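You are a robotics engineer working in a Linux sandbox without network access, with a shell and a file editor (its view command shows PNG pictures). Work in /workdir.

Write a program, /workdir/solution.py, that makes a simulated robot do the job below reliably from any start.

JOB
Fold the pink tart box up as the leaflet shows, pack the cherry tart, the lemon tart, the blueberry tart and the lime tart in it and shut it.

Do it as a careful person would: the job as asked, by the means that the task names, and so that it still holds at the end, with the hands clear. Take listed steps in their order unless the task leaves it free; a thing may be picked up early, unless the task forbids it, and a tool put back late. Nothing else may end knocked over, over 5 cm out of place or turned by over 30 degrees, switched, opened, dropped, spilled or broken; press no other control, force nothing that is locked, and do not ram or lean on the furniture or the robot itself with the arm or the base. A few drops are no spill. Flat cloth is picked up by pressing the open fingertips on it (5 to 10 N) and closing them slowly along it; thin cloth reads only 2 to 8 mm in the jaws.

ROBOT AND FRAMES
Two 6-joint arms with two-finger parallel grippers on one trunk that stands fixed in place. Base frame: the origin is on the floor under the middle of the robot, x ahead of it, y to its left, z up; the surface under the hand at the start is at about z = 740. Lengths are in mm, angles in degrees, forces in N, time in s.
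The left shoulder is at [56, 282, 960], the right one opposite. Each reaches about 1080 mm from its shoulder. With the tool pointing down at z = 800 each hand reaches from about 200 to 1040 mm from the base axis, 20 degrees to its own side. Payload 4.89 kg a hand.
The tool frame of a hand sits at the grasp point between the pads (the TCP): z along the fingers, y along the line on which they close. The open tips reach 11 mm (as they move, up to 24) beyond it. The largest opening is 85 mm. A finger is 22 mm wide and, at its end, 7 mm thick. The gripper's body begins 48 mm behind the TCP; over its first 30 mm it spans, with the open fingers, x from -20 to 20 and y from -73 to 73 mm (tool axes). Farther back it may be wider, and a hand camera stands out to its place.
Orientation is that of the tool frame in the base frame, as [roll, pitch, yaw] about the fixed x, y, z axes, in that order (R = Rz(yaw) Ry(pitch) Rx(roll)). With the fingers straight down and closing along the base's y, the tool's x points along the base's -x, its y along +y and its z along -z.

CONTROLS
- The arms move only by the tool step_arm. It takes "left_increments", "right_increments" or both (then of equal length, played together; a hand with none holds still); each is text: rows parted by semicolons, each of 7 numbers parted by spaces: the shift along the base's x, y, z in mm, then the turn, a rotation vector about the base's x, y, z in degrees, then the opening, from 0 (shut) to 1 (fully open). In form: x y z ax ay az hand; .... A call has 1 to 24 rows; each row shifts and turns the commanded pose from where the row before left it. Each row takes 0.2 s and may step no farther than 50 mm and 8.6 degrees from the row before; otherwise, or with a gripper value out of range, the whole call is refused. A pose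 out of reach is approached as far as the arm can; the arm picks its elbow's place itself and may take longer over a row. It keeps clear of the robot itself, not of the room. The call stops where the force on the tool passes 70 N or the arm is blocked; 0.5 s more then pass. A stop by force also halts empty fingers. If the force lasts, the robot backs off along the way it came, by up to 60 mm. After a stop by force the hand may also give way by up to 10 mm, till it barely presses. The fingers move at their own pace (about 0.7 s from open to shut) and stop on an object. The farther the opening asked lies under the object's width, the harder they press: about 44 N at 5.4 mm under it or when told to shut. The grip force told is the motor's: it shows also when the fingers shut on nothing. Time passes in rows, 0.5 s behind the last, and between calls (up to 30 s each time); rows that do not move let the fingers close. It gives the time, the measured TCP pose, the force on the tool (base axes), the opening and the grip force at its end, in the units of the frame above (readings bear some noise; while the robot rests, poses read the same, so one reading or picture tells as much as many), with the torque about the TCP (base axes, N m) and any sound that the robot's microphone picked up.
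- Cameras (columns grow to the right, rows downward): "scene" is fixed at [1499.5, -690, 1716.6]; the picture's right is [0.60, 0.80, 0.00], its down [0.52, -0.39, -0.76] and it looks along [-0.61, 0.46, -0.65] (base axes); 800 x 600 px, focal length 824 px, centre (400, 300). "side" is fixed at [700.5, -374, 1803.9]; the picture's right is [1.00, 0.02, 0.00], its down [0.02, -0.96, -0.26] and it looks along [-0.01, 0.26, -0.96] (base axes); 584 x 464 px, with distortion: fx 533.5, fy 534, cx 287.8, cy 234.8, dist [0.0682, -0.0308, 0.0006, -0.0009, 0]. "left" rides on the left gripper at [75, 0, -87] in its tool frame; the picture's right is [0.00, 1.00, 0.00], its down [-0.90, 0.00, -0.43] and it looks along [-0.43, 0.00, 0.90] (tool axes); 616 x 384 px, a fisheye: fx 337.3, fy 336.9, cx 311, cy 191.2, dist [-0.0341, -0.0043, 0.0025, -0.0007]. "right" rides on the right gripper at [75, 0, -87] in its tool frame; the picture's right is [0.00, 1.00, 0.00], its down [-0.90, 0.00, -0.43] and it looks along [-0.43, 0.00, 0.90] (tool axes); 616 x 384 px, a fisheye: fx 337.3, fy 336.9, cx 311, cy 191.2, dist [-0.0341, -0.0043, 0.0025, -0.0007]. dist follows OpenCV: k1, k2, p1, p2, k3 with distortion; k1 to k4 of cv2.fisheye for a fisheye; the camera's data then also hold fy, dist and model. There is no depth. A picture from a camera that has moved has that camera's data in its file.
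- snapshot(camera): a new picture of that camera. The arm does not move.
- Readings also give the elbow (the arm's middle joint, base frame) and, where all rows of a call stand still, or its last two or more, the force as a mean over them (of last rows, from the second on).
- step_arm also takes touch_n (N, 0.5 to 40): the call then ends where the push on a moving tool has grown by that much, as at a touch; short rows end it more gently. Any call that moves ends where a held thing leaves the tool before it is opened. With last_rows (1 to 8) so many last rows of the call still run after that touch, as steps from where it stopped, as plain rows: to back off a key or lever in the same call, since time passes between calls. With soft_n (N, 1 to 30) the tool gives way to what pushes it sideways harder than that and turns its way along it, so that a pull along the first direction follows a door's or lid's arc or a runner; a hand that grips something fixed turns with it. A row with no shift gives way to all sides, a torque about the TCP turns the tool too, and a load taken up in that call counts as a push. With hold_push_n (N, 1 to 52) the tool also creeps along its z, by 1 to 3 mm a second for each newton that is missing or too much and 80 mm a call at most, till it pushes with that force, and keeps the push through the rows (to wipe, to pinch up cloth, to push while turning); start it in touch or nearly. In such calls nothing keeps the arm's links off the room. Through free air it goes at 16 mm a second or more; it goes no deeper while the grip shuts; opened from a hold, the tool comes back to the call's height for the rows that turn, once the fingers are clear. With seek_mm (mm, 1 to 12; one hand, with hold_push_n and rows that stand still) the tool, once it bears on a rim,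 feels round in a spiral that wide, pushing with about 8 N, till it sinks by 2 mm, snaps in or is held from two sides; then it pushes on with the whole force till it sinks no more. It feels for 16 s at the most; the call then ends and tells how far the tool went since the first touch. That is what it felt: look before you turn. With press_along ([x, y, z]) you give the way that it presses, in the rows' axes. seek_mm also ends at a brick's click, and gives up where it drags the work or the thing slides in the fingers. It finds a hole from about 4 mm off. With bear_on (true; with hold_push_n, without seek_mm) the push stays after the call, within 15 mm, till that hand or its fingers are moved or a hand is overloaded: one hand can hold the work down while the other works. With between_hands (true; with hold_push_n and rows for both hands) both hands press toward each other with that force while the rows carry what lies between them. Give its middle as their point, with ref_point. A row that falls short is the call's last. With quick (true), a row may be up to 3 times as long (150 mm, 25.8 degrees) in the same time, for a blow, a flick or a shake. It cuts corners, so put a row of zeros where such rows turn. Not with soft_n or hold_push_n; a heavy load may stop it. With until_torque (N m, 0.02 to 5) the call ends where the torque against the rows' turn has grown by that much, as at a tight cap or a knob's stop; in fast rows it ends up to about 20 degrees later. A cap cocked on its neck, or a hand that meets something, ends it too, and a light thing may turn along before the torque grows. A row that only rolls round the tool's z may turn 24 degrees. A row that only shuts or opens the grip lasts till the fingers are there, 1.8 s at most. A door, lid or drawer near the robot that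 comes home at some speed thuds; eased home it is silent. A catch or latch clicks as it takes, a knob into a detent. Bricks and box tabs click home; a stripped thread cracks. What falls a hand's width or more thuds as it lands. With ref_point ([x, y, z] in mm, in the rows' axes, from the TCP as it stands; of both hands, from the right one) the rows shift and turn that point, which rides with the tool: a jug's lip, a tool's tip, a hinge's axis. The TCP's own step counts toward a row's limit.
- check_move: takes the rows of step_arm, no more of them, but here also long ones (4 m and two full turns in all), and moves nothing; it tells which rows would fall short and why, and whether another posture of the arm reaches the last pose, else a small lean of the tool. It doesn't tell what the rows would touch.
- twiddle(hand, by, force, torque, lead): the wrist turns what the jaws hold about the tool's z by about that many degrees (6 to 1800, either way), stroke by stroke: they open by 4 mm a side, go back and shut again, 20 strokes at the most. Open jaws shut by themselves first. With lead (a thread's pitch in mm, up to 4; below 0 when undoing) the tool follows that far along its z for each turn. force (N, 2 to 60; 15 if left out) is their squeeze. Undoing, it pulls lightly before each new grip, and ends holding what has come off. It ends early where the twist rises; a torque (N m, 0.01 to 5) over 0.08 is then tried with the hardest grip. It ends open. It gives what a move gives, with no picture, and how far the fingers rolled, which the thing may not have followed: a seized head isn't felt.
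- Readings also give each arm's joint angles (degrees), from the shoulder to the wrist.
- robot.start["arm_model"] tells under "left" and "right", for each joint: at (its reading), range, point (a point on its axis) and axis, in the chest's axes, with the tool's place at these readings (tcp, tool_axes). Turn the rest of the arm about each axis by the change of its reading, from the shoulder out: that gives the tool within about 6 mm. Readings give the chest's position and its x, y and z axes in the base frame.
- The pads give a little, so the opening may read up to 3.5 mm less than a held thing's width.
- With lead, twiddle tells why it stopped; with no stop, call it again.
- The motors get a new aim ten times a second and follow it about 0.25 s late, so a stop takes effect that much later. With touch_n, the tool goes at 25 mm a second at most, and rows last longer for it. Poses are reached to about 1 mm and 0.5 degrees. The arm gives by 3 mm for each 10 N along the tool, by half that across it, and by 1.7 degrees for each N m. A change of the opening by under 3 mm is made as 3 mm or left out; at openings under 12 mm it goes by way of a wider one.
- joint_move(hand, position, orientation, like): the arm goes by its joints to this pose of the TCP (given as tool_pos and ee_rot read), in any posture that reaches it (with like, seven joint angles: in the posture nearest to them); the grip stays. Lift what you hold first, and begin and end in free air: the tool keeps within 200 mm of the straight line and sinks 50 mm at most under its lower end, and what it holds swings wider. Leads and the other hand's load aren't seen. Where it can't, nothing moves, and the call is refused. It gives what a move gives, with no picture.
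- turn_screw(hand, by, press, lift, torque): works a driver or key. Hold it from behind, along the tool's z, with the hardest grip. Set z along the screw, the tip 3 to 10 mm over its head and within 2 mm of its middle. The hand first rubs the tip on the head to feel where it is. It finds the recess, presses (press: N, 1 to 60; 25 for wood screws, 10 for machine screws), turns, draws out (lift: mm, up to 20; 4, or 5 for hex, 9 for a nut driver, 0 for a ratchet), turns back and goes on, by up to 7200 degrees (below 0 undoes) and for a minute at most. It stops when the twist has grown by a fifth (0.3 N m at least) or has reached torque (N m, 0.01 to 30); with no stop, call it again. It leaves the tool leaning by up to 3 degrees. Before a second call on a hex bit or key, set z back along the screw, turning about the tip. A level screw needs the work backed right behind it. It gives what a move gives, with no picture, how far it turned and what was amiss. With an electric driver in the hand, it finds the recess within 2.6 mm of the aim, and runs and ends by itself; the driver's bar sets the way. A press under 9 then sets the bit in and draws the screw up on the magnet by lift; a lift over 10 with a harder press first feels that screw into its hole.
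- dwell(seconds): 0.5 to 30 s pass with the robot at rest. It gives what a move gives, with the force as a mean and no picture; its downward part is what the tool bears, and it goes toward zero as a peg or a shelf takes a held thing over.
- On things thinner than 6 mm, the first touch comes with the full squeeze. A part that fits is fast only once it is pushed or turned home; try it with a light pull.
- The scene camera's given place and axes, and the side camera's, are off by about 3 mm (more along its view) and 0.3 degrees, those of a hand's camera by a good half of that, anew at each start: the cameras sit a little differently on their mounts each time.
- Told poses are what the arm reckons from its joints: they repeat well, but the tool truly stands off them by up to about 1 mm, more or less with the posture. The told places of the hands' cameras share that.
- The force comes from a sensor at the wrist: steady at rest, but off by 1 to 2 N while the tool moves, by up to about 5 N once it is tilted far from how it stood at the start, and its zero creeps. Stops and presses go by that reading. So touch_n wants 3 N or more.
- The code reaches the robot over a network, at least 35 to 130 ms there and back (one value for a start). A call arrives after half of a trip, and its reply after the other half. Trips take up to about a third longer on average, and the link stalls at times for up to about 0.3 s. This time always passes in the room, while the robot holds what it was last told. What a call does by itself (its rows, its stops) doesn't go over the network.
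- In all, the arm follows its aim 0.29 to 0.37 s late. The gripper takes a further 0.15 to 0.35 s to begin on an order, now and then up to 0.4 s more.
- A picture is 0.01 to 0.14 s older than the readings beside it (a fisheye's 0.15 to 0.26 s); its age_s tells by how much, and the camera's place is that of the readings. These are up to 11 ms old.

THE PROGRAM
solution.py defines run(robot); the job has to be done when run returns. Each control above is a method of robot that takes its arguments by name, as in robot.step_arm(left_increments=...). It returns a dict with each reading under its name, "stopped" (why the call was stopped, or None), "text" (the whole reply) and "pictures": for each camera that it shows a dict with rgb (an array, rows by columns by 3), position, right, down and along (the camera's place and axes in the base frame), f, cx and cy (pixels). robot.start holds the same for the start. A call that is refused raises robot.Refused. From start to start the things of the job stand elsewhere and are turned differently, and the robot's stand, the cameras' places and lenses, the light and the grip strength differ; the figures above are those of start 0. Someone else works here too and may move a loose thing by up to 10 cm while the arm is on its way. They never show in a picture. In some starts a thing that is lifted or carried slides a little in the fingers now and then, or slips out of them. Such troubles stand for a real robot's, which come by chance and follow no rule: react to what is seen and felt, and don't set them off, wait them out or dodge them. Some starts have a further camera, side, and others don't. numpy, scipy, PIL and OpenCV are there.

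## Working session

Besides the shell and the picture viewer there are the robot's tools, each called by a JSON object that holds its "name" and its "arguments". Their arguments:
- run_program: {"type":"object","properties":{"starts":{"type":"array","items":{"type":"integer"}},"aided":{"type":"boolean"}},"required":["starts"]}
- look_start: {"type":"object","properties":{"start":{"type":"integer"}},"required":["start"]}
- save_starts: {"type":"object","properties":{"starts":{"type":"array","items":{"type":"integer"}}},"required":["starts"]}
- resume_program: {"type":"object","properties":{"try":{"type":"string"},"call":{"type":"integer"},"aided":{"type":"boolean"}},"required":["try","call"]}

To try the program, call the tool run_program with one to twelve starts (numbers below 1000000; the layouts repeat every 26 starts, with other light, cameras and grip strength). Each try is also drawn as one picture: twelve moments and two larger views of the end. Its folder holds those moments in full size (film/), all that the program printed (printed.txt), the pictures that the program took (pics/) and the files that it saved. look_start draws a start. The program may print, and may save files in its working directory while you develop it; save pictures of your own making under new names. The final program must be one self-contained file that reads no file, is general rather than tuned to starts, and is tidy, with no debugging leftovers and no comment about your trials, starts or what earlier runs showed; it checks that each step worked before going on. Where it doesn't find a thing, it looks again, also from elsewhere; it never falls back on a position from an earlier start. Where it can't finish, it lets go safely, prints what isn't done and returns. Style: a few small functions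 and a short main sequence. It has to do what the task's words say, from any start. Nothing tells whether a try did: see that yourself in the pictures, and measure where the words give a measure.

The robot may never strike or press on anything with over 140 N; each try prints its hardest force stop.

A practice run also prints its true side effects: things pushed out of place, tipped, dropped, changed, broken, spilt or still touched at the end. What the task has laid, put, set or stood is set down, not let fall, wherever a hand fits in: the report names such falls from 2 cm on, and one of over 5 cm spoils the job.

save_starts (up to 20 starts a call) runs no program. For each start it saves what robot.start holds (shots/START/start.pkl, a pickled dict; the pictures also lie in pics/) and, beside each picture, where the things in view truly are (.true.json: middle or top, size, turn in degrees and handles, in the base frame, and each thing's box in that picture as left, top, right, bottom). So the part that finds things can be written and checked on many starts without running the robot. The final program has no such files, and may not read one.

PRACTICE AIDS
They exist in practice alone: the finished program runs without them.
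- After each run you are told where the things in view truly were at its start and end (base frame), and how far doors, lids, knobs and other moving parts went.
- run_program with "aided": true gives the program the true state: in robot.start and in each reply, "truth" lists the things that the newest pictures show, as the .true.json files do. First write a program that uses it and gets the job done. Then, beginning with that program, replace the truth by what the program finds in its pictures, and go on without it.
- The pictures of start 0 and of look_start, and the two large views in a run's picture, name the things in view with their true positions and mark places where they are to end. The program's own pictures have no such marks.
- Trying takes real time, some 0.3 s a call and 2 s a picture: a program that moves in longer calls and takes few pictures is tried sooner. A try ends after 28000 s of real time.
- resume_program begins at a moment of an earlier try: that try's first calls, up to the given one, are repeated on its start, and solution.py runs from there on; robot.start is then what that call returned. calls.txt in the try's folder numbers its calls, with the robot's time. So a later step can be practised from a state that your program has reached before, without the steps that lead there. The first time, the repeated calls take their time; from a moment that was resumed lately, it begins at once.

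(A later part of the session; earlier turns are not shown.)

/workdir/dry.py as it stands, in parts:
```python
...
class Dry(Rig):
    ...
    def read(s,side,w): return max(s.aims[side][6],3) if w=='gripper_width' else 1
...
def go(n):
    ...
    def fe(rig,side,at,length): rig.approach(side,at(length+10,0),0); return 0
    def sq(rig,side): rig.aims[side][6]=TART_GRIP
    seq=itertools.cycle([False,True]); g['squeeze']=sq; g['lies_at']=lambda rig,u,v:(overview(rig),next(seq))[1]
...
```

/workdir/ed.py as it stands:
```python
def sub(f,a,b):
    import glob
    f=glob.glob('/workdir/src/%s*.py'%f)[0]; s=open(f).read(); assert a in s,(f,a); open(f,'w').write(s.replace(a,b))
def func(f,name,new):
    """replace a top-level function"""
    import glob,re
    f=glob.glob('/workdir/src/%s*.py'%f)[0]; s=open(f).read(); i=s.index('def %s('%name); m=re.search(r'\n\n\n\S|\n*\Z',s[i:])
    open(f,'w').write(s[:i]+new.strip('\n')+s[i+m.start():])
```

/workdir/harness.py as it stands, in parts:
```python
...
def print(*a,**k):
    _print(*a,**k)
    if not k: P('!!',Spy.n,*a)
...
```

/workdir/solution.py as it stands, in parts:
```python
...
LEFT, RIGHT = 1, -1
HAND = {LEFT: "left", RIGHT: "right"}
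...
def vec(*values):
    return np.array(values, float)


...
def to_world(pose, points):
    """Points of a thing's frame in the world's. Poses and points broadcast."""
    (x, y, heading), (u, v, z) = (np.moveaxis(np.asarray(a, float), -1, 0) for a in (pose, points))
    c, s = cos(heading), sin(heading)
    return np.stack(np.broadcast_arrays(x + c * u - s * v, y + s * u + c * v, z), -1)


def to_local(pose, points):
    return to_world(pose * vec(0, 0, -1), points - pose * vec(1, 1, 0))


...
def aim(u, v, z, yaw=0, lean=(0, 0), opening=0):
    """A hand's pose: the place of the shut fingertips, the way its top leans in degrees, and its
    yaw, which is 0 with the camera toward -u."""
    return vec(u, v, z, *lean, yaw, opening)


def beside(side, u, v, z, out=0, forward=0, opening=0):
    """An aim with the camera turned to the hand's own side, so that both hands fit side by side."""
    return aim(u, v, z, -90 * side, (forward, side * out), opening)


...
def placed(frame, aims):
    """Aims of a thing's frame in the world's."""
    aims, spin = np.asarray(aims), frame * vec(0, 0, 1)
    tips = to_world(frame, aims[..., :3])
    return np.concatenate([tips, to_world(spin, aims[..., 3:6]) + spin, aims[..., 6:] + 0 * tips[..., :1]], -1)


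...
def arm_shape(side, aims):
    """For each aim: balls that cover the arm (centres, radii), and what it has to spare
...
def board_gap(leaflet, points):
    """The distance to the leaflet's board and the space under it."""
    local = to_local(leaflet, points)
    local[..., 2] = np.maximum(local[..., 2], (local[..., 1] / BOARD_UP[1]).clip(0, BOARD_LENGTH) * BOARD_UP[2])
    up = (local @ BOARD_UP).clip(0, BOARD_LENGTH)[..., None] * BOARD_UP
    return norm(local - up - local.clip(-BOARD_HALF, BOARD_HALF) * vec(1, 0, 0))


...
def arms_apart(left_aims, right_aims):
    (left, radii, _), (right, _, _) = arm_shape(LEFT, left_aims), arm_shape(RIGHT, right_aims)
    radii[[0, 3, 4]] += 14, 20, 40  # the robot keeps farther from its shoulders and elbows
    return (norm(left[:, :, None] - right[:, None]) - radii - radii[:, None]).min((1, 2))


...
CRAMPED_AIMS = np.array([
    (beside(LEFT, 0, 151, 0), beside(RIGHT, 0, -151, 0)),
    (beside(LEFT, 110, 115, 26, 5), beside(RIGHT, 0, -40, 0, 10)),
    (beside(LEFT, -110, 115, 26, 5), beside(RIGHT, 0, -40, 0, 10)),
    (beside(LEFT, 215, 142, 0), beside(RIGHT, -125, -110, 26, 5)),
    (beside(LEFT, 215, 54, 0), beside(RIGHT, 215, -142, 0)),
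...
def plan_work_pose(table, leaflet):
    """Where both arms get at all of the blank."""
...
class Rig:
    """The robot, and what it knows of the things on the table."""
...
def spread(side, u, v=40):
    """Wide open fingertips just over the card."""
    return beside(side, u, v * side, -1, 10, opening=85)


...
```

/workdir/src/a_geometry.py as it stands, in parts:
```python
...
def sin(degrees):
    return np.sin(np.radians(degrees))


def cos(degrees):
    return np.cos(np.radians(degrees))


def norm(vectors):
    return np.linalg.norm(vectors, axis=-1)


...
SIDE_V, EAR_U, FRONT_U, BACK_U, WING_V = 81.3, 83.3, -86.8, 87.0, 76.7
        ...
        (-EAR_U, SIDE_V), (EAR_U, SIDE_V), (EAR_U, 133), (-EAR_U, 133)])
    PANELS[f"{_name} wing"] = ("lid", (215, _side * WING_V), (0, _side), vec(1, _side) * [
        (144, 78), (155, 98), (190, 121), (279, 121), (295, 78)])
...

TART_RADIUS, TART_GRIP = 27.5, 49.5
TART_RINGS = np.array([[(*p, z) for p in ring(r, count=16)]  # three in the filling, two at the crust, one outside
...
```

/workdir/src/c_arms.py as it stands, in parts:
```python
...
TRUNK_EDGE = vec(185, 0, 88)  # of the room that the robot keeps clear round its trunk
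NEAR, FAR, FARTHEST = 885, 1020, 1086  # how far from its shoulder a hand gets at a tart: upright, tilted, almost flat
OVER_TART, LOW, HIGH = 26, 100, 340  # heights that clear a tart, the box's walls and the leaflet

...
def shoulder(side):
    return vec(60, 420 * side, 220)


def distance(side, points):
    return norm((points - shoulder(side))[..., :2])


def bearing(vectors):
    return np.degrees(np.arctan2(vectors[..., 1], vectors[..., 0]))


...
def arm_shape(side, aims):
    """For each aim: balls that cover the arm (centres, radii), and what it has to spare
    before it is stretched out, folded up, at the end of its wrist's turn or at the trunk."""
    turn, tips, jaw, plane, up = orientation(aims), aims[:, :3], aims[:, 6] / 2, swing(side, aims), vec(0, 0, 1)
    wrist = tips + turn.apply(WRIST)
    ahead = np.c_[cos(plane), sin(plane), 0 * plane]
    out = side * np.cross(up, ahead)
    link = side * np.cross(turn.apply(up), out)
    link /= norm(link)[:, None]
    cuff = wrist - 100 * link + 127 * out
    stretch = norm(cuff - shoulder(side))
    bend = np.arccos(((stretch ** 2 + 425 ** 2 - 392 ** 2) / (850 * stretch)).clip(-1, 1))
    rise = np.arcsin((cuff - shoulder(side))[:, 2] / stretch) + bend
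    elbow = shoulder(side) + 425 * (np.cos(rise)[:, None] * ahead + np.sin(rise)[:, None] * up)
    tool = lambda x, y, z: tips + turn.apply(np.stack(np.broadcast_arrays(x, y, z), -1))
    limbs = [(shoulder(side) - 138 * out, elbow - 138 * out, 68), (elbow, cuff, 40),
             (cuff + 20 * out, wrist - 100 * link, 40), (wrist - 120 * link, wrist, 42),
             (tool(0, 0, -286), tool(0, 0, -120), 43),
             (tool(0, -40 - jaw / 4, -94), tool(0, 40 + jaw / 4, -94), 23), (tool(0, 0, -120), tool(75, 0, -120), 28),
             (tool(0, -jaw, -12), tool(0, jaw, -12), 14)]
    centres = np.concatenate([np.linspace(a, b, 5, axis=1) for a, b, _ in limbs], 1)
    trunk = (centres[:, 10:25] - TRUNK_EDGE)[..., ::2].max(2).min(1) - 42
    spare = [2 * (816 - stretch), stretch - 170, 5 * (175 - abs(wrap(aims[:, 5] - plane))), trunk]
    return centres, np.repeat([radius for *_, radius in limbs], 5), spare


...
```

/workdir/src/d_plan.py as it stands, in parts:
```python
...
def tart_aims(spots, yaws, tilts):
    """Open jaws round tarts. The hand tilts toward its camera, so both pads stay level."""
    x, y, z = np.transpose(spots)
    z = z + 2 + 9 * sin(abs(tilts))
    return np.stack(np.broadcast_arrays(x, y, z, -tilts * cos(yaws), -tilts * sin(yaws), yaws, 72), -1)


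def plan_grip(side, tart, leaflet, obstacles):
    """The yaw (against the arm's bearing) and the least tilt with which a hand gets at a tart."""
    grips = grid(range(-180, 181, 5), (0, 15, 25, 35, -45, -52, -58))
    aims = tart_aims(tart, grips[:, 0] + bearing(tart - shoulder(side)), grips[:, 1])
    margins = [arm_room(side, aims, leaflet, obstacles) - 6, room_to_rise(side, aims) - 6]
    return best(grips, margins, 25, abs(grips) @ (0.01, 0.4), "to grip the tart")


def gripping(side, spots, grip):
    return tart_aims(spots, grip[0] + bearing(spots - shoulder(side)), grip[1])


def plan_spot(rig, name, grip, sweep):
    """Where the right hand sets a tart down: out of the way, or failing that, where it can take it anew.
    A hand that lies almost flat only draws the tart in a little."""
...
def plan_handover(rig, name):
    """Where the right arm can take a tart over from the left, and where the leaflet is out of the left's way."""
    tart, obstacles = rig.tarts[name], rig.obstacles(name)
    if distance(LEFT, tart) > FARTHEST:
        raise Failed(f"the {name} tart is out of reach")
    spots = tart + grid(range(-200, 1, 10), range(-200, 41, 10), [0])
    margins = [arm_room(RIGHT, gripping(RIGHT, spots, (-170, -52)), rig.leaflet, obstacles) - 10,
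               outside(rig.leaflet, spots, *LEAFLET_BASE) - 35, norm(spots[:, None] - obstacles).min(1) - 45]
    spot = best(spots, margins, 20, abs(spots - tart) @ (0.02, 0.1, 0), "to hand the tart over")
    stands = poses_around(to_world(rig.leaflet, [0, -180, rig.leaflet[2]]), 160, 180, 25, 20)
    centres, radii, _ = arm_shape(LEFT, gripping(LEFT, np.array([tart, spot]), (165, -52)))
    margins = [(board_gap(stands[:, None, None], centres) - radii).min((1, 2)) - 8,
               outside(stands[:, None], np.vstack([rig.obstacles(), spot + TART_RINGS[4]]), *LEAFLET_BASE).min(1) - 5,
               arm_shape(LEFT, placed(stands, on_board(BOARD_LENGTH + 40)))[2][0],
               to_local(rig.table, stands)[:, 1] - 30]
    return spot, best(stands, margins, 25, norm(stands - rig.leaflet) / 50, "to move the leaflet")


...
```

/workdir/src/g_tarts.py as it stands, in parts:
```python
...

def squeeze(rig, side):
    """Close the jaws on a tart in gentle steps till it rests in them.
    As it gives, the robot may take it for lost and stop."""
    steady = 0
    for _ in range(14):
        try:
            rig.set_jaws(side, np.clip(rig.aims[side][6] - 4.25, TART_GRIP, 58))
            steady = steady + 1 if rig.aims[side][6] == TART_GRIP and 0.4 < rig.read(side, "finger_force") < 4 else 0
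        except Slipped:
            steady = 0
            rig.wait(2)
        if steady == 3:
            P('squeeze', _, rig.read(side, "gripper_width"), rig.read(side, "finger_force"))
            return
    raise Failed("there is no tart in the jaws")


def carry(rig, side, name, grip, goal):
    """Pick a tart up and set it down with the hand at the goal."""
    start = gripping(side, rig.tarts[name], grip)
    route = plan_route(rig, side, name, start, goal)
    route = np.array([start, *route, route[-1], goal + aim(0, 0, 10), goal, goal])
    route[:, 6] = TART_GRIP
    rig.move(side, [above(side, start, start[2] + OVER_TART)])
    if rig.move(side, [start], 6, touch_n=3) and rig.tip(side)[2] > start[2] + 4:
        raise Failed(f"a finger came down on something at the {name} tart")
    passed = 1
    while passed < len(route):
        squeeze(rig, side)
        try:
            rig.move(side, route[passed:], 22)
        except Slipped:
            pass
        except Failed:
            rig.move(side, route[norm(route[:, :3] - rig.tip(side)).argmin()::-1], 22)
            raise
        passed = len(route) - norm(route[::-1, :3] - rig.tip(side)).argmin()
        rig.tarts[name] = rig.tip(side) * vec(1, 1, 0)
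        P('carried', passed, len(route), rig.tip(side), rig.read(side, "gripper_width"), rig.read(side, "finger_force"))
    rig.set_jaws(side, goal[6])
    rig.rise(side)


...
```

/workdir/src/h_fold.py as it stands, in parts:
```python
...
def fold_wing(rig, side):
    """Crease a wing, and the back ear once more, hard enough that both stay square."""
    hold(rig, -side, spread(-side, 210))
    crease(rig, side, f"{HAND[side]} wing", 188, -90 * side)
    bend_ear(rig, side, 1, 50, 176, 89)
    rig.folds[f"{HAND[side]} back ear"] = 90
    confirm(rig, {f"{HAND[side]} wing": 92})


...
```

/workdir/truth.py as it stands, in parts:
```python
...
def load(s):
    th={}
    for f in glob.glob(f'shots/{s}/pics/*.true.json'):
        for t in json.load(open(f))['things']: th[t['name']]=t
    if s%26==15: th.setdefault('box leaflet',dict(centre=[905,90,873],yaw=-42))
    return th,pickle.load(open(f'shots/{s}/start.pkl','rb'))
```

View /workdir/runs/085_start272/film.png

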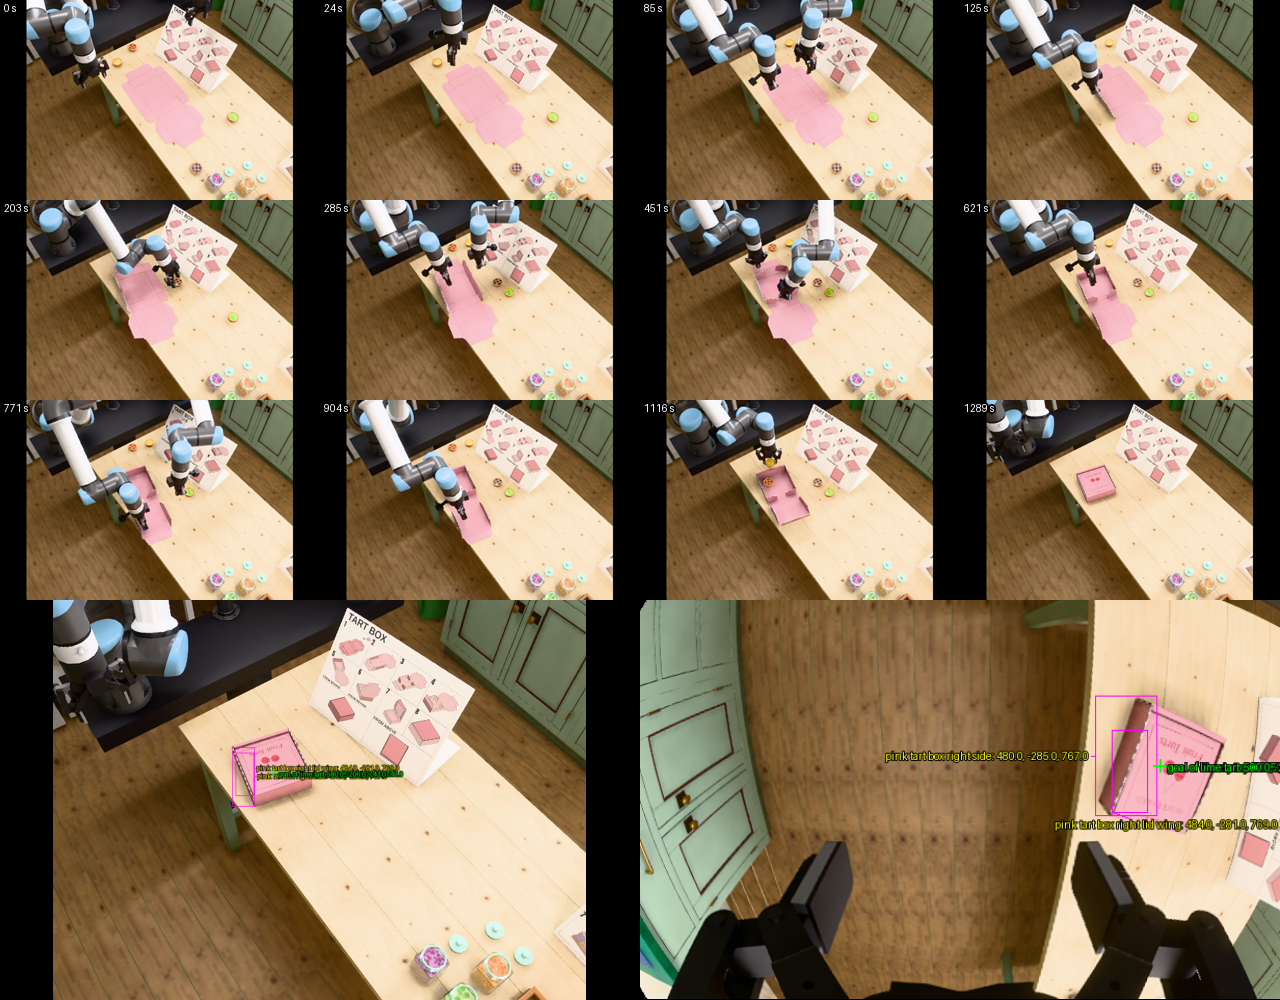

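```bash
cd /workdir && cat > t18.py <<'E'
from solution import *
import pickle
L=pickle.load(open('layouts.pkl','rb'))
for n in range(26):
    tb,b,l,T=L[n]; w=plan_work_pose(tb,l); o=[]
    for k,(le,ri) in enumerate(CRAMPED_AIMS):
        a=placed(w,le[None]); r=placed(w,ri[None])
        for s,x in((LEFT,a),(RIGHT,r)):
            c,rad,sp=arm_shape(s,x); g=(board_gap(l,c)-rad)[0]
            o+=[(round(g.min()),f'{HAND[s][0]}{k}leaf{g.argmin()}')]+[(round(v[0]),f'{HAND[s][0]}{k}'+nm) for v,nm in zip(sp,('str','fold','wr','trunk'))]
        o.append((round(arms_apart(a,r)[0]),f'{k}arms'))
    print(n,w.round(),to_local(tb,w)[:2].round(),*['%s:%d'%x[::-1] for x in sorted(o)[:6]])
tb,b,l,T=L[12]; print(l)
for a in (beside(LEFT,215,54,-3),beside(LEFT,215,70,20),beside(LEFT,215,142,0),spread(LEFT,210)-aim(0,0,14),spread(LEFT,190,25)):
    c,rad,sp=arm_shape(LEFT,placed(vec(499,-205,-13),a[None])); print((board_gap(l,c)-rad)[0,:15].round(),sp[0].round())
    t=np.linspace(c[0,0],c[0,4],40); print('  axis gap',board_gap(l,t).min().round(),board_gap(l,t).argmin()/39)
E
python3 t18.py; python3 - <<'E'
import glob
n=[(int(f.split('/')[-1][:3]),f.split('_')[-1][0]) for f in sorted(glob.glob(f'/workdir/runs/085_start272/pics/*.png'))]
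c=[l.split() for l in open('/workdir/runs/085_start272/calls.txt') if 'snapshot' in l]
n=[x for x in n if x[0]>0]
print(' '.join(f"{a}{s}=c{x[0]}@{float(x[1]):.0f}" for (a,s),x in zip(n,c) if 540<float(x[1])<1000))
E
```

```text
0 [534. -90.  -8.] [300. 150.] 13arms:34 9arms:36 11arms:40 r7trunk:46 l0leaf10:47 l2leaf10:56
1 [529. -90.  -8.] [330. 150.] 13arms:35 9arms:36 11arms:40 r7trunk:41 l0leaf10:44 r11wr:61
2 [532. -71.  -8.] [285. 120.] 9arms:35 13arms:38 11arms:43 r7trunk:43 8arms:64 r11wr:67
3 [ 491. -192.  -16.] [300. 150.] r3fold:17 r7trunk:18 l0leaf10:19 l2leaf10:20 13arms:29 11arms:36
4 [ 478. -107.  -40.] [210. 105.] 8arms:28 9arms:29 6arms:31 7arms:36 5arms:44 r7trunk:50
5 [518.  25.  -8.] [270. 120.] 9arms:29 r7trunk:30 r11str:47 8arms:50 11arms:56 13arms:56
6 [ 520. -108.   -8.] [315. 135.] 13arms:31 l0leaf10:32 r7trunk:32 11arms:38 9arms:38 r11wr:55
7 [525. -92.  -8.] [330. 150.] 13arms:34 9arms:36 r7trunk:37 11arms:40 l0leaf10:44 r11wr:61
8 [ 530. -104.  -12.] [315. 135.] 9arms:33 13arms:39 11arms:43 r7trunk:45 l0leaf10:49 l2leaf10:56
9 [ 514. -147.  -16.] [300. 150.] 9arms:33 r7trunk:33 13arms:38 l0leaf10:39 11arms:42 l2leaf10:47
10 [ 527. -119.   -8.] [315. 120.] 13arms:29 l0leaf10:31 11arms:37 9arms:38 r7trunk:39 r11wr:52
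11 [ 516. -167.   -8.] [315. 120.] 13arms:21 l0leaf10:25 r7trunk:28 11arms:31 r11wr:36 l2leaf10:41
12 [ 509. -209.  -12.] [300. 135.] l4leaf5:11 r7fold:16 l2leaf10:17 13arms:18 l4str:23 r7trunk:24
13 [ 528. -105.  -12.] [345. 135.] l0leaf10:32 9arms:34 13arms:39 11arms:43 r7trunk:43 l2leaf10:48
14 [ 445. -159.  -49.] [165. 195.] l0leaf34:14 6arms:15 r0fold:21 9arms:23 7arms:24 8arms:26
15 [545. -18. -33.] [195. 120.] l3leaf34:24 8arms:26 9arms:30 5arms:35 6arms:35 7arms:38
16 [ 520. -105.  -12.] [315. 135.] 9arms:34 r7trunk:35 13arms:40 11arms:43 l0leaf10:54 8arms:62
17 [ 529. -123.   -8.] [315. 120.] 13arms:28 l0leaf10:30 11arms:36 9arms:38 r7trunk:41 r11wr:50
18 [ 523. -102.  -12.] [315. 135.] 9arms:34 r7trunk:38 13arms:40 11arms:43 l0leaf10:54 l2leaf10:60
19 [ 519. -143.  -16.] [315. 150.] 9arms:32 l2leaf10:35 l0leaf10:39 r7trunk:39 13arms:40 11arms:43
20 [ 527. -111.   -8.] [330. 120.] l0leaf10:25 13arms:31 l2leaf10:37 11arms:38 9arms:38 r7trunk:39
21 [ 525. -108.  -12.] [270. 135.] 9arms:34 13arms:38 r7trunk:40 l0leaf10:41 11arms:43 8arms:63
22 [ 512. -177.  -16.] [315. 165.] l0leaf10:25 l2leaf10:29 r7trunk:31 13arms:32 9arms:35 11arms:38
23 [538. -74.  -8.] [285. 120.] 9arms:35 13arms:37 11arms:42 l0leaf10:48 r7trunk:49 l2leaf10:60
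24 [534. -86.  -8.] [330. 150.] 13arms:35 9arms:35 l0leaf10:38 11arms:41 r7trunk:46 r11wr:63
25 [ 510. -173.   -8.] [300. 120.] 13arms:19 l0leaf10:22 r7trunk:22 11arms:29 r7fold:30 r11wr:34
[565.18910987  46.28131838   9.        ]
[313. 214. 118.  43.  44.  27.  33.  82. 133. 183. 171. 194. 217. 240.
 263.] [37.]
  axis gap 98.0 0.8717948717948718
[311. 213. 119.  49.  55.  54.  45.  83. 132. 182. 169. 192. 216. 239.
 263.] [49.]
  axis gap 108.0 0.8717948717948718
[300. 205. 116.  58.  75. 105.  60.  49.  79. 113. 100. 125. 150. 175.
 200.] [119.]
  axis gap 121.0 0.8205128205128205
[309. 211. 117.  46.  53.  57.  32.  63. 104. 145. 132. 156. 179. 203.
 227.] [79.]
  axis gap 105.0 0.8461538461538461
[312. 216. 127.  64.  73.  77.  51.  75. 116. 157. 145. 168. 191. 214.
 238.] [98.]
  axis gap 125.0 0.8461538461538461
297r=c254@554 304r=c260@569 325r=c279@622 328r=c282@626 334l=c288@641 353r=c306@685 360l=c312@700 383r=c334@757 390l=c340@772 412r=c361@826 418l=c367@841 445r=c392@911 448r=c395@914 454r=c401@929 471r=c417@974 474r=c420@978 480r=c426@992
```

```bash
cd /workdir && sed -n '288,392p' runs/085_start272/calls.txt | awk '{printf "%s:%.1f%s ", $1, $2-p, ($4=="step_arm"?"":"("substr($4,1,2)")"); p=$2}'; echo; sed -n '260,279p' runs/085_start272/calls.txt | awk '{printf "%s:%.1f%s ", $1, $2-p, ($4=="step_arm"?"":"("substr($4,1,2)")"); p=$2}'; python3 - <<'E'
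import cv2,numpy as np,glob
ims=[cv2.putText(cv2.resize(cv2.imread(glob.glob(f'runs/085_start272/pics/{n:03d}_*.png')[0]),(616,384)),f'{n}',(5,20),0,0.7,(255,0,0),2) for n in (328,353,383,412)]
cv2.imwrite('v.png',np.vstack([np.hstack(ims[:2]),np.hstack(ims[2:])]))
E
```

```text
288:641.0(sn) 289:1.6 290:1.9 291:2.2 292:2.1 293:4.1 294:2.7 295:4.3 296:2.7 297:3.1 298:2.3 299:1.5 300:3.4 301:5.5 302:1.6 303:1.1 304:2.7 305:1.0(dw) 306:0.1(sn) 307:3.9 308:2.5 309:6.4 310:1.1 311:1.1(dw) 312:0.0(sn) 313:2.0 314:1.9 315:2.4 316:2.1 317:2.5 318:2.5 319:4.3 320:2.7 321:4.3 322:2.7 323:4.3 324:2.8 325:3.1 326:2.2 327:1.6 328:3.4 329:5.6 330:1.5 331:1.1 332:2.7 333:1.1(dw) 334:0.0(sn) 335:4.2 336:2.5 337:6.4 338:1.1 339:1.1(dw) 340:0.0(sn) 341:1.9 342:1.9 343:2.2 344:2.1 345:2.5 346:2.5 347:4.4 348:2.7 349:4.3 350:2.7 351:4.3 352:2.7 353:3.1 354:1.3 355:3.4 356:5.5 357:1.5 358:1.1 359:2.8 360:1.0(dw) 361:0.1(sn) 362:4.0 363:2.5 364:6.5 365:1.1 366:1.0(dw) 367:0.1(sn) 368:1.8 369:1.9 370:2.2 371:2.1 372:2.6 373:2.5 374:4.3 375:2.7 376:4.3 377:2.7 378:4.3 379:2.7 380:3.1 381:2.9 382:4.5 383:2.4 384:4.3 385:2.5 386:3.4 387:5.5 388:1.7 389:1.1 390:2.8 391:1.0(dw) 392:0.1(sn) 
260:569.1(sn) 261:2.9 262:1.9 263:2.7 264:2.4 265:2.5 266:4.3 267:2.7 268:3.1 269:2.9 270:4.5 271:2.3 272:4.3 273:2.5 274:3.6 275:5.5 276:1.9 277:2.1 278:1.0(dw) 279:0.1(sn) 
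```

View /workdir/v.png

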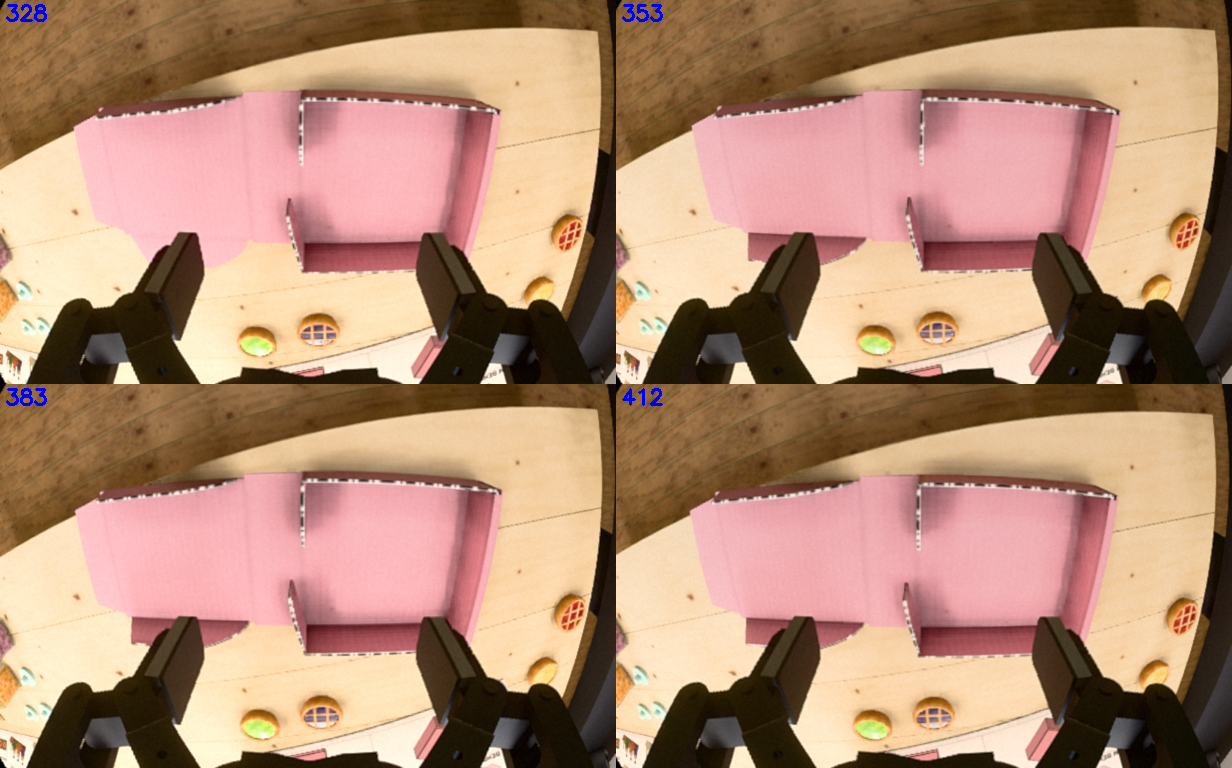

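```bash
cd /workdir && Q="'all'" ./R - 0 && cat >> solution.py <<'E'
def dev(robot):
    rig=Rig(robot); P(robot.start['text'][:300]); P(rig.aims[LEFT], robot.start['left_elbow'], robot.start['left_contact_force'])
    robot.snapshot(camera='scene'); t=TR['box leaflet']; P({k:v for k,v in t.items() if k in('centre','yaw','tilt','size')})
    l=to_world(vec(*t['centre'][:2],t['yaw']),[0,-100,t['yaw']])
    c,r,sp=arm_shape(LEFT,rig.aims[LEFT][None]); P(c[0,4],c[0,5],sp[0]); P(board_gap(l,np.linspace(c[0,4],c[0,5],9)))
E
```

```text
(no output)
```

{"name": "resume_program", "arguments": {"try": "085_start272", "call": 298, "aided": true}}

```text
start 272: the program ran to its end; ended at 668 s after 1 calls; force stops 0; side effects: tart box lid is still touched; tart box left dust is still touched; box leaflet is still touched; picture: runs/086_start272/film.png
truly, at the start (base frame, mm): pink tart box middle [592.0, -145.0, 741.0], turned -92.0 degrees; cherry tart middle [254.0, -73.0, 750.0], turned 0.0 degrees; pink tart box inside top [594.0, -145.0, 743.0], turned -92.0 degrees; lemon tart middle [301.0, -208.0, 750.0], turned 0.0 degrees; blueberry tart middle [1047.0, -236.0, 750.0], turned -126.0 degrees; lime tart middle [952.0, 84.0, 750.0], turned 70.0 degrees; box leaflet middle [547.0, 144.0, 873.0], turned 10.0 degrees; pink tart box right side middle [588.0, -252.0, 741.0], turned to -0.0 degrees (shut 90.0, open 0.0); pink tart box right front ear middle [476.0, -248.0, 741.0], turned to -0.0 degrees (shut 90.0, open 0.0); pink tart box left front ear middle [483.0, -35.0, 741.0], turned to -0.0 degrees (shut 90.0, open 0.0); pink tart box left side middle [595.0, -38.0, 741.0], turned to -0.0 degrees (shut 90.0, open 0.0); pink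 tart box right back ear middle [700.0, -256.0, 741.0], turned to 0.0 degrees (shut 90.0, open 0.0); pink tart box left back ear middle [707.0, -42.0, 741.0], turned to 0.0 degrees (shut 90.0, open 0.0); pink tart box front wall middle [480.0, -142.0, 741.0], turned to -0.0 degrees (shut 90.0, open 0.0); pink tart box right lid wing middle [811.0, -249.0, 741.0], turned to 0.0 degrees (shut 90.0, open 0.0); pink tart box wall top middle [451.0, -141.0, 741.0], turned to -0.0 degrees (shut 90.0, open 0.0)
truly, at the end (base frame, mm): pink tart box middle [507.0, -208.0, 742.0], turned -103.0 degrees; cherry tart middle [254.0, -73.0, 750.0], turned 0.0 degrees; pink tart box inside top [508.0, -208.0, 743.0], turned -103.0 degrees; lemon tart middle [284.0, 29.0, 750.0], turned 22.0 degrees; blueberry tart middle [617.0, -11.0, 750.0], turned -100.0 degrees; lime tart middle [705.0, -1.0, 750.0], turned 73.0 degrees; pink tart box right lid wing middle [706.0, -333.0, 761.0], turned to 93.0 degrees (shut 90.0, open 0.0); pink tart box left lid wing middle [737.0, -200.0, 752.0], turned to 149.6 degrees (shut 90.0, open 0.0); pink tart box lid middle [720.0, -258.0, 741.0], turned to 0.1 degrees (shut 90.0, open 0.0); pink tart box back wall middle [616.0, -234.0, 741.0], turned to -0.1 degrees (shut 90.0, open 0.0); pink tart box lid flap middle [820.0, -281.0, 741.0], turned to 0.1 degrees (shut 90.0, open 0.0); pink tart box left back ear middle [606.0, -176.0, 767.0], turned to 76.6 degrees (shut 90.0, open 0.0); pink tart box right back ear middle [576.0, -279.0, 767.0], turned to 89.6 degrees (shut 90.0, open 0.0); pink tart box right side middle [488.0, -288.0, 767.0], turned to 89.4 degrees (shut 90.0, open 0.0); pink tart box left side middle [525.0, -128.0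, 767.0], turned to 89.4 degrees (shut 90.0, open 0.0); pink tart box inner wall middle [429.0, -190.0, 767.0], turned to 87.2 degrees (shut 90.0, open 0.0)
truly, parts that move: pink tart box right side turns from 90 (shut) to 0 (open) degrees: -0 at the start, -0 to 143.9 on the way, 89.4 at the end; pink tart box right front ear turns from 90 (shut) to 0 (open) degrees: -0 at the start, -19.6 to 151.9 on the way, 89.6 at the end; pink tart box left front ear turns from 90 (shut) to 0 (open) degrees: -0 at the start, -17.2 to 146.3 on the way, 89.6 at the end; pink tart box left side turns from 90 (shut) to 0 (open) degrees: -0 at the start, -0 to 142.9 on the way, 89.4 at the end; pink tart box right back ear turns from 90 (shut) to 0 (open) degrees: 0 at the start, -19.5 to 172 on the way, 89.6 at the end; pink tart box left back ear turns from 90 (shut) to 0 (open) degrees: 0 at the start, -17.1 to 149.2 on the way, 76.6 at the end; pink tart box front wall turns from 90 (shut) to 0 (open) degrees: -0 at the start, -0 to 92.8 on the way, 89.4 at the end; pink tart box right lid wing turns from 90 (shut) to 0 (open) degrees: 0 at the start, 0 to 172 on the way, 93 at the end
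```

```bash
cd /workdir && ./L; python3 - <<'E'
import pickle,cv2,glob
P=pickle.load(open(sorted(glob.glob('/workdir/runs/086*'))[-1]+'/pics.pkl','rb')); cv2.imwrite('/workdir/v.png',P[0][3]['rgb'][...,::-1])
E
```

```text
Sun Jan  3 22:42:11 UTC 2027
/workdir/runs/086_start272
t: 668.0
left_tool_pos: [731.8, -204.7, 781.8]
left_ee_rot: [179.4, 0.3, 77.7]
left_contact_force: [0.8, 2.2, 0.2]
left_moment: [0.04, 0.01, 0.01]
left_gripper_width: 0.0
left_finger_force: 20.8
left_joint angles: [34.5, 77.8, 0.0, 16.4, 94.7, 89.9, -67.8]
left_elbow: [398.2, 179.0, 1050.0]
right_to
(732 -204.9 17.8 -0.52 0.42 -102.3 85) (398.2 179 1050) (0.8 2.2 0.2)
Traceback (most recent call last):
  File "solution.py", line 1359, in run
    try: (globals().get('dev') or _main)(Spy(robot))
         ~~~~~~~~~~~~~~~~~~~~~~~~~~~~~~~^^^^^^^^^^^^
  File "solution.py", line 1365, in dev
    robot.snapshot(camera='scene'); t=TR['box leaflet']; P({k:v for k,v in t.items() if k in('centre','yaw','tilt','size')})
                                      ~~^^^^^^^^^^^^^^^
KeyError: 'box leaflet'

calls 1
```

View /workdir/v.png

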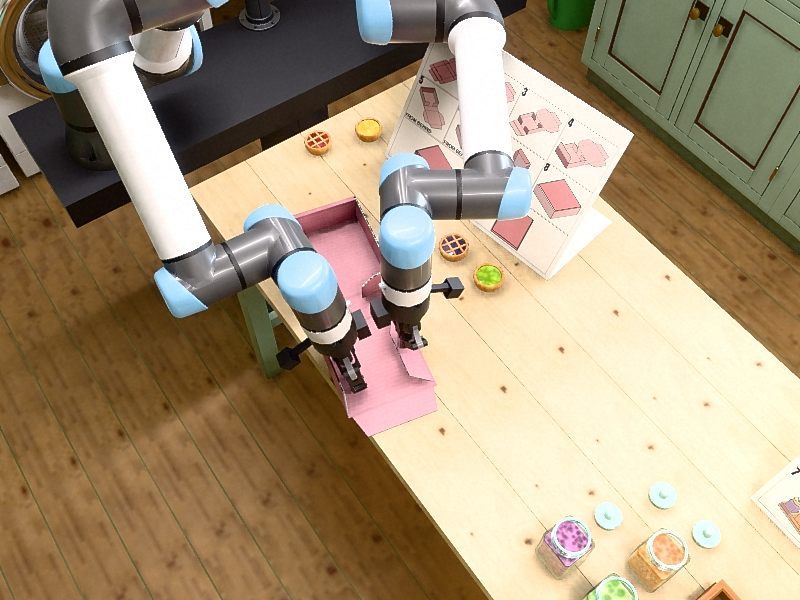

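```bash
cd /workdir && python3 - <<'E'
from ed import *
sub('c',"NEAR, FAR, FARTHEST = 885, 1020, 1086  # how far from its shoulder a hand gets at a tart: upright, tilted, almost flat\n",
"NEAR, FAR, FARTHEST = 885, 1020, 1085  # how far from its shoulder a hand gets at a tart: upright, tilted, almost flat\nSHORT = 20  # how far short of its middle a tart can be gripped\n")
sub('c',"(tool(0, -jaw, -12), tool(0, jaw, -12), 14)]","(tool(0, -jaw, -12), tool(0, jaw, -12), 14), (elbow - 138 * out, elbow, 55)]")
sub('a',"(215, _side * WING_V)","(202, _side * WING_V)")
sub('d',", 215, ",", 202, ")
sub('h',"spread(-side, 210)","spread(-side, 202)")
sub('d',"distance(LEFT, tart) > FARTHEST:","distance(LEFT, tart) > FARTHEST + SHORT:")
sub('d',"aims = tart_aims(tart, grips[:, 0] + bearing(tart - shoulder(side)), grips[:, 1])","aims = gripping(side, tart, grips.T)")
func('d','gripping','''
def gripping(side, spots, grip):
    """A hand's aims at tarts. One that lies a little too far is taken by its near part."""
    way, short = bearing(spots - shoulder(side)), np.clip(distance(side, spots) - FARTHEST, 0, SHORT)
    return tart_aims(spots - np.transpose([short * cos(way), short * sin(way), 0 * way]), grip[0] + way, grip[1])
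''')
sub('g',"def squeeze(rig, side):","def squeeze(rig, side, width):")
sub('g',"- 4.25, TART_GRIP, 58","- 4.25, width, 58")
sub('g',"== TART_GRIP and","== width and")
sub('g',"    route[:, 6] = TART_GRIP\n","    off_middle = max(norm((start[:3] - rig.tarts[name])[:2]) - 5, 0)\n    route[:, 6] = width = 2 * np.sqrt(TART_RADIUS ** 2 - off_middle ** 2) - TART_SQUEEZE\n")
sub('g',"        squeeze(rig, side)\n","        squeeze(rig, side, width)\n")
sub('a',"TART_RADIUS, TART_GRIP = 27.5, 49.5","TART_RADIUS, TART_SQUEEZE = 27.5, 5.5")
s=open('dry.py').read(); open('dry.py','w').write(s.replace("def sq(rig,side): rig.aims[side][6]=TART_GRIP","def sq(rig,side,w): rig.aims[side][6]=w"))
E
grep -n TART_GRIP src/*.py; ./F; python3 t18.py | sed -n '4p;13p;15p;16p;23p;26p'; OMP_NUM_THREADS=1 timeout 560 python3 dry.py 5; Q="'all'" ./R - 0 6
```

```text
1290 solution.py
3 [ 521. -207.  -12.] [330. 135.] 13arms:19 r7fold:26 l2leaf10:27 11arms:29 l4str:29 l0leaf10:32
12 [ 509. -209.  -12.] [300. 135.] r7fold:16 l2leaf10:17 13arms:18 l4leaf43:21 r7trunk:24 l0leaf10:28
14 [ 445. -159.  -49.] [165. 195.] l0leaf34:14 6arms:15 r0fold:21 9arms:23 7arms:24 8arms:26
15 [555. -29. -33.] [210. 120.] 8arms:27 l3leaf34:27 6arms:29 9arms:30 7arms:34 5arms:36
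22 [ 512. -192.  -16.] [315. 150.] 13arms:29 r7trunk:31 11arms:36 9arms:36 r3fold:37 l0leaf10:38
25 [ 525. -173.   -8.] [315. 120.] 13arms:19 l0leaf10:23 11arms:29 r11wr:33 r7trunk:37 r7fold:38
```

```bash
cd /workdir && python3 - <<'E'
exec(''.join(open(f'src/{f}.py').read() for f in ('a_geometry','b_vision','c_arms')))
l=to_world(vec(547,144,10),[0,-100,10])
c,r,sp=arm_shape(LEFT,vec(732,-204.9,17.8,-0.52,0.42,-102.3,0)[None]); print(c[0,5],sp[0],(board_gap(l,c)-r)[0,40:].round())
for z in (-3,):
  c,r,sp=arm_shape(LEFT,placed(vec(507,-208,-13),beside(LEFT,202,54,z)[None])); print(c[0,5],sp[0],(board_gap(l,c)-r)[0,40:].round())
E
```

```text
[401.24600781 185.39485274 315.58549595] [17.68892665] [45. 22.  6. -4. -2.]
[394.97434863 186.39699387 337.67251712] [43.25687039] [57. 37. 24. 18. 20.]
```

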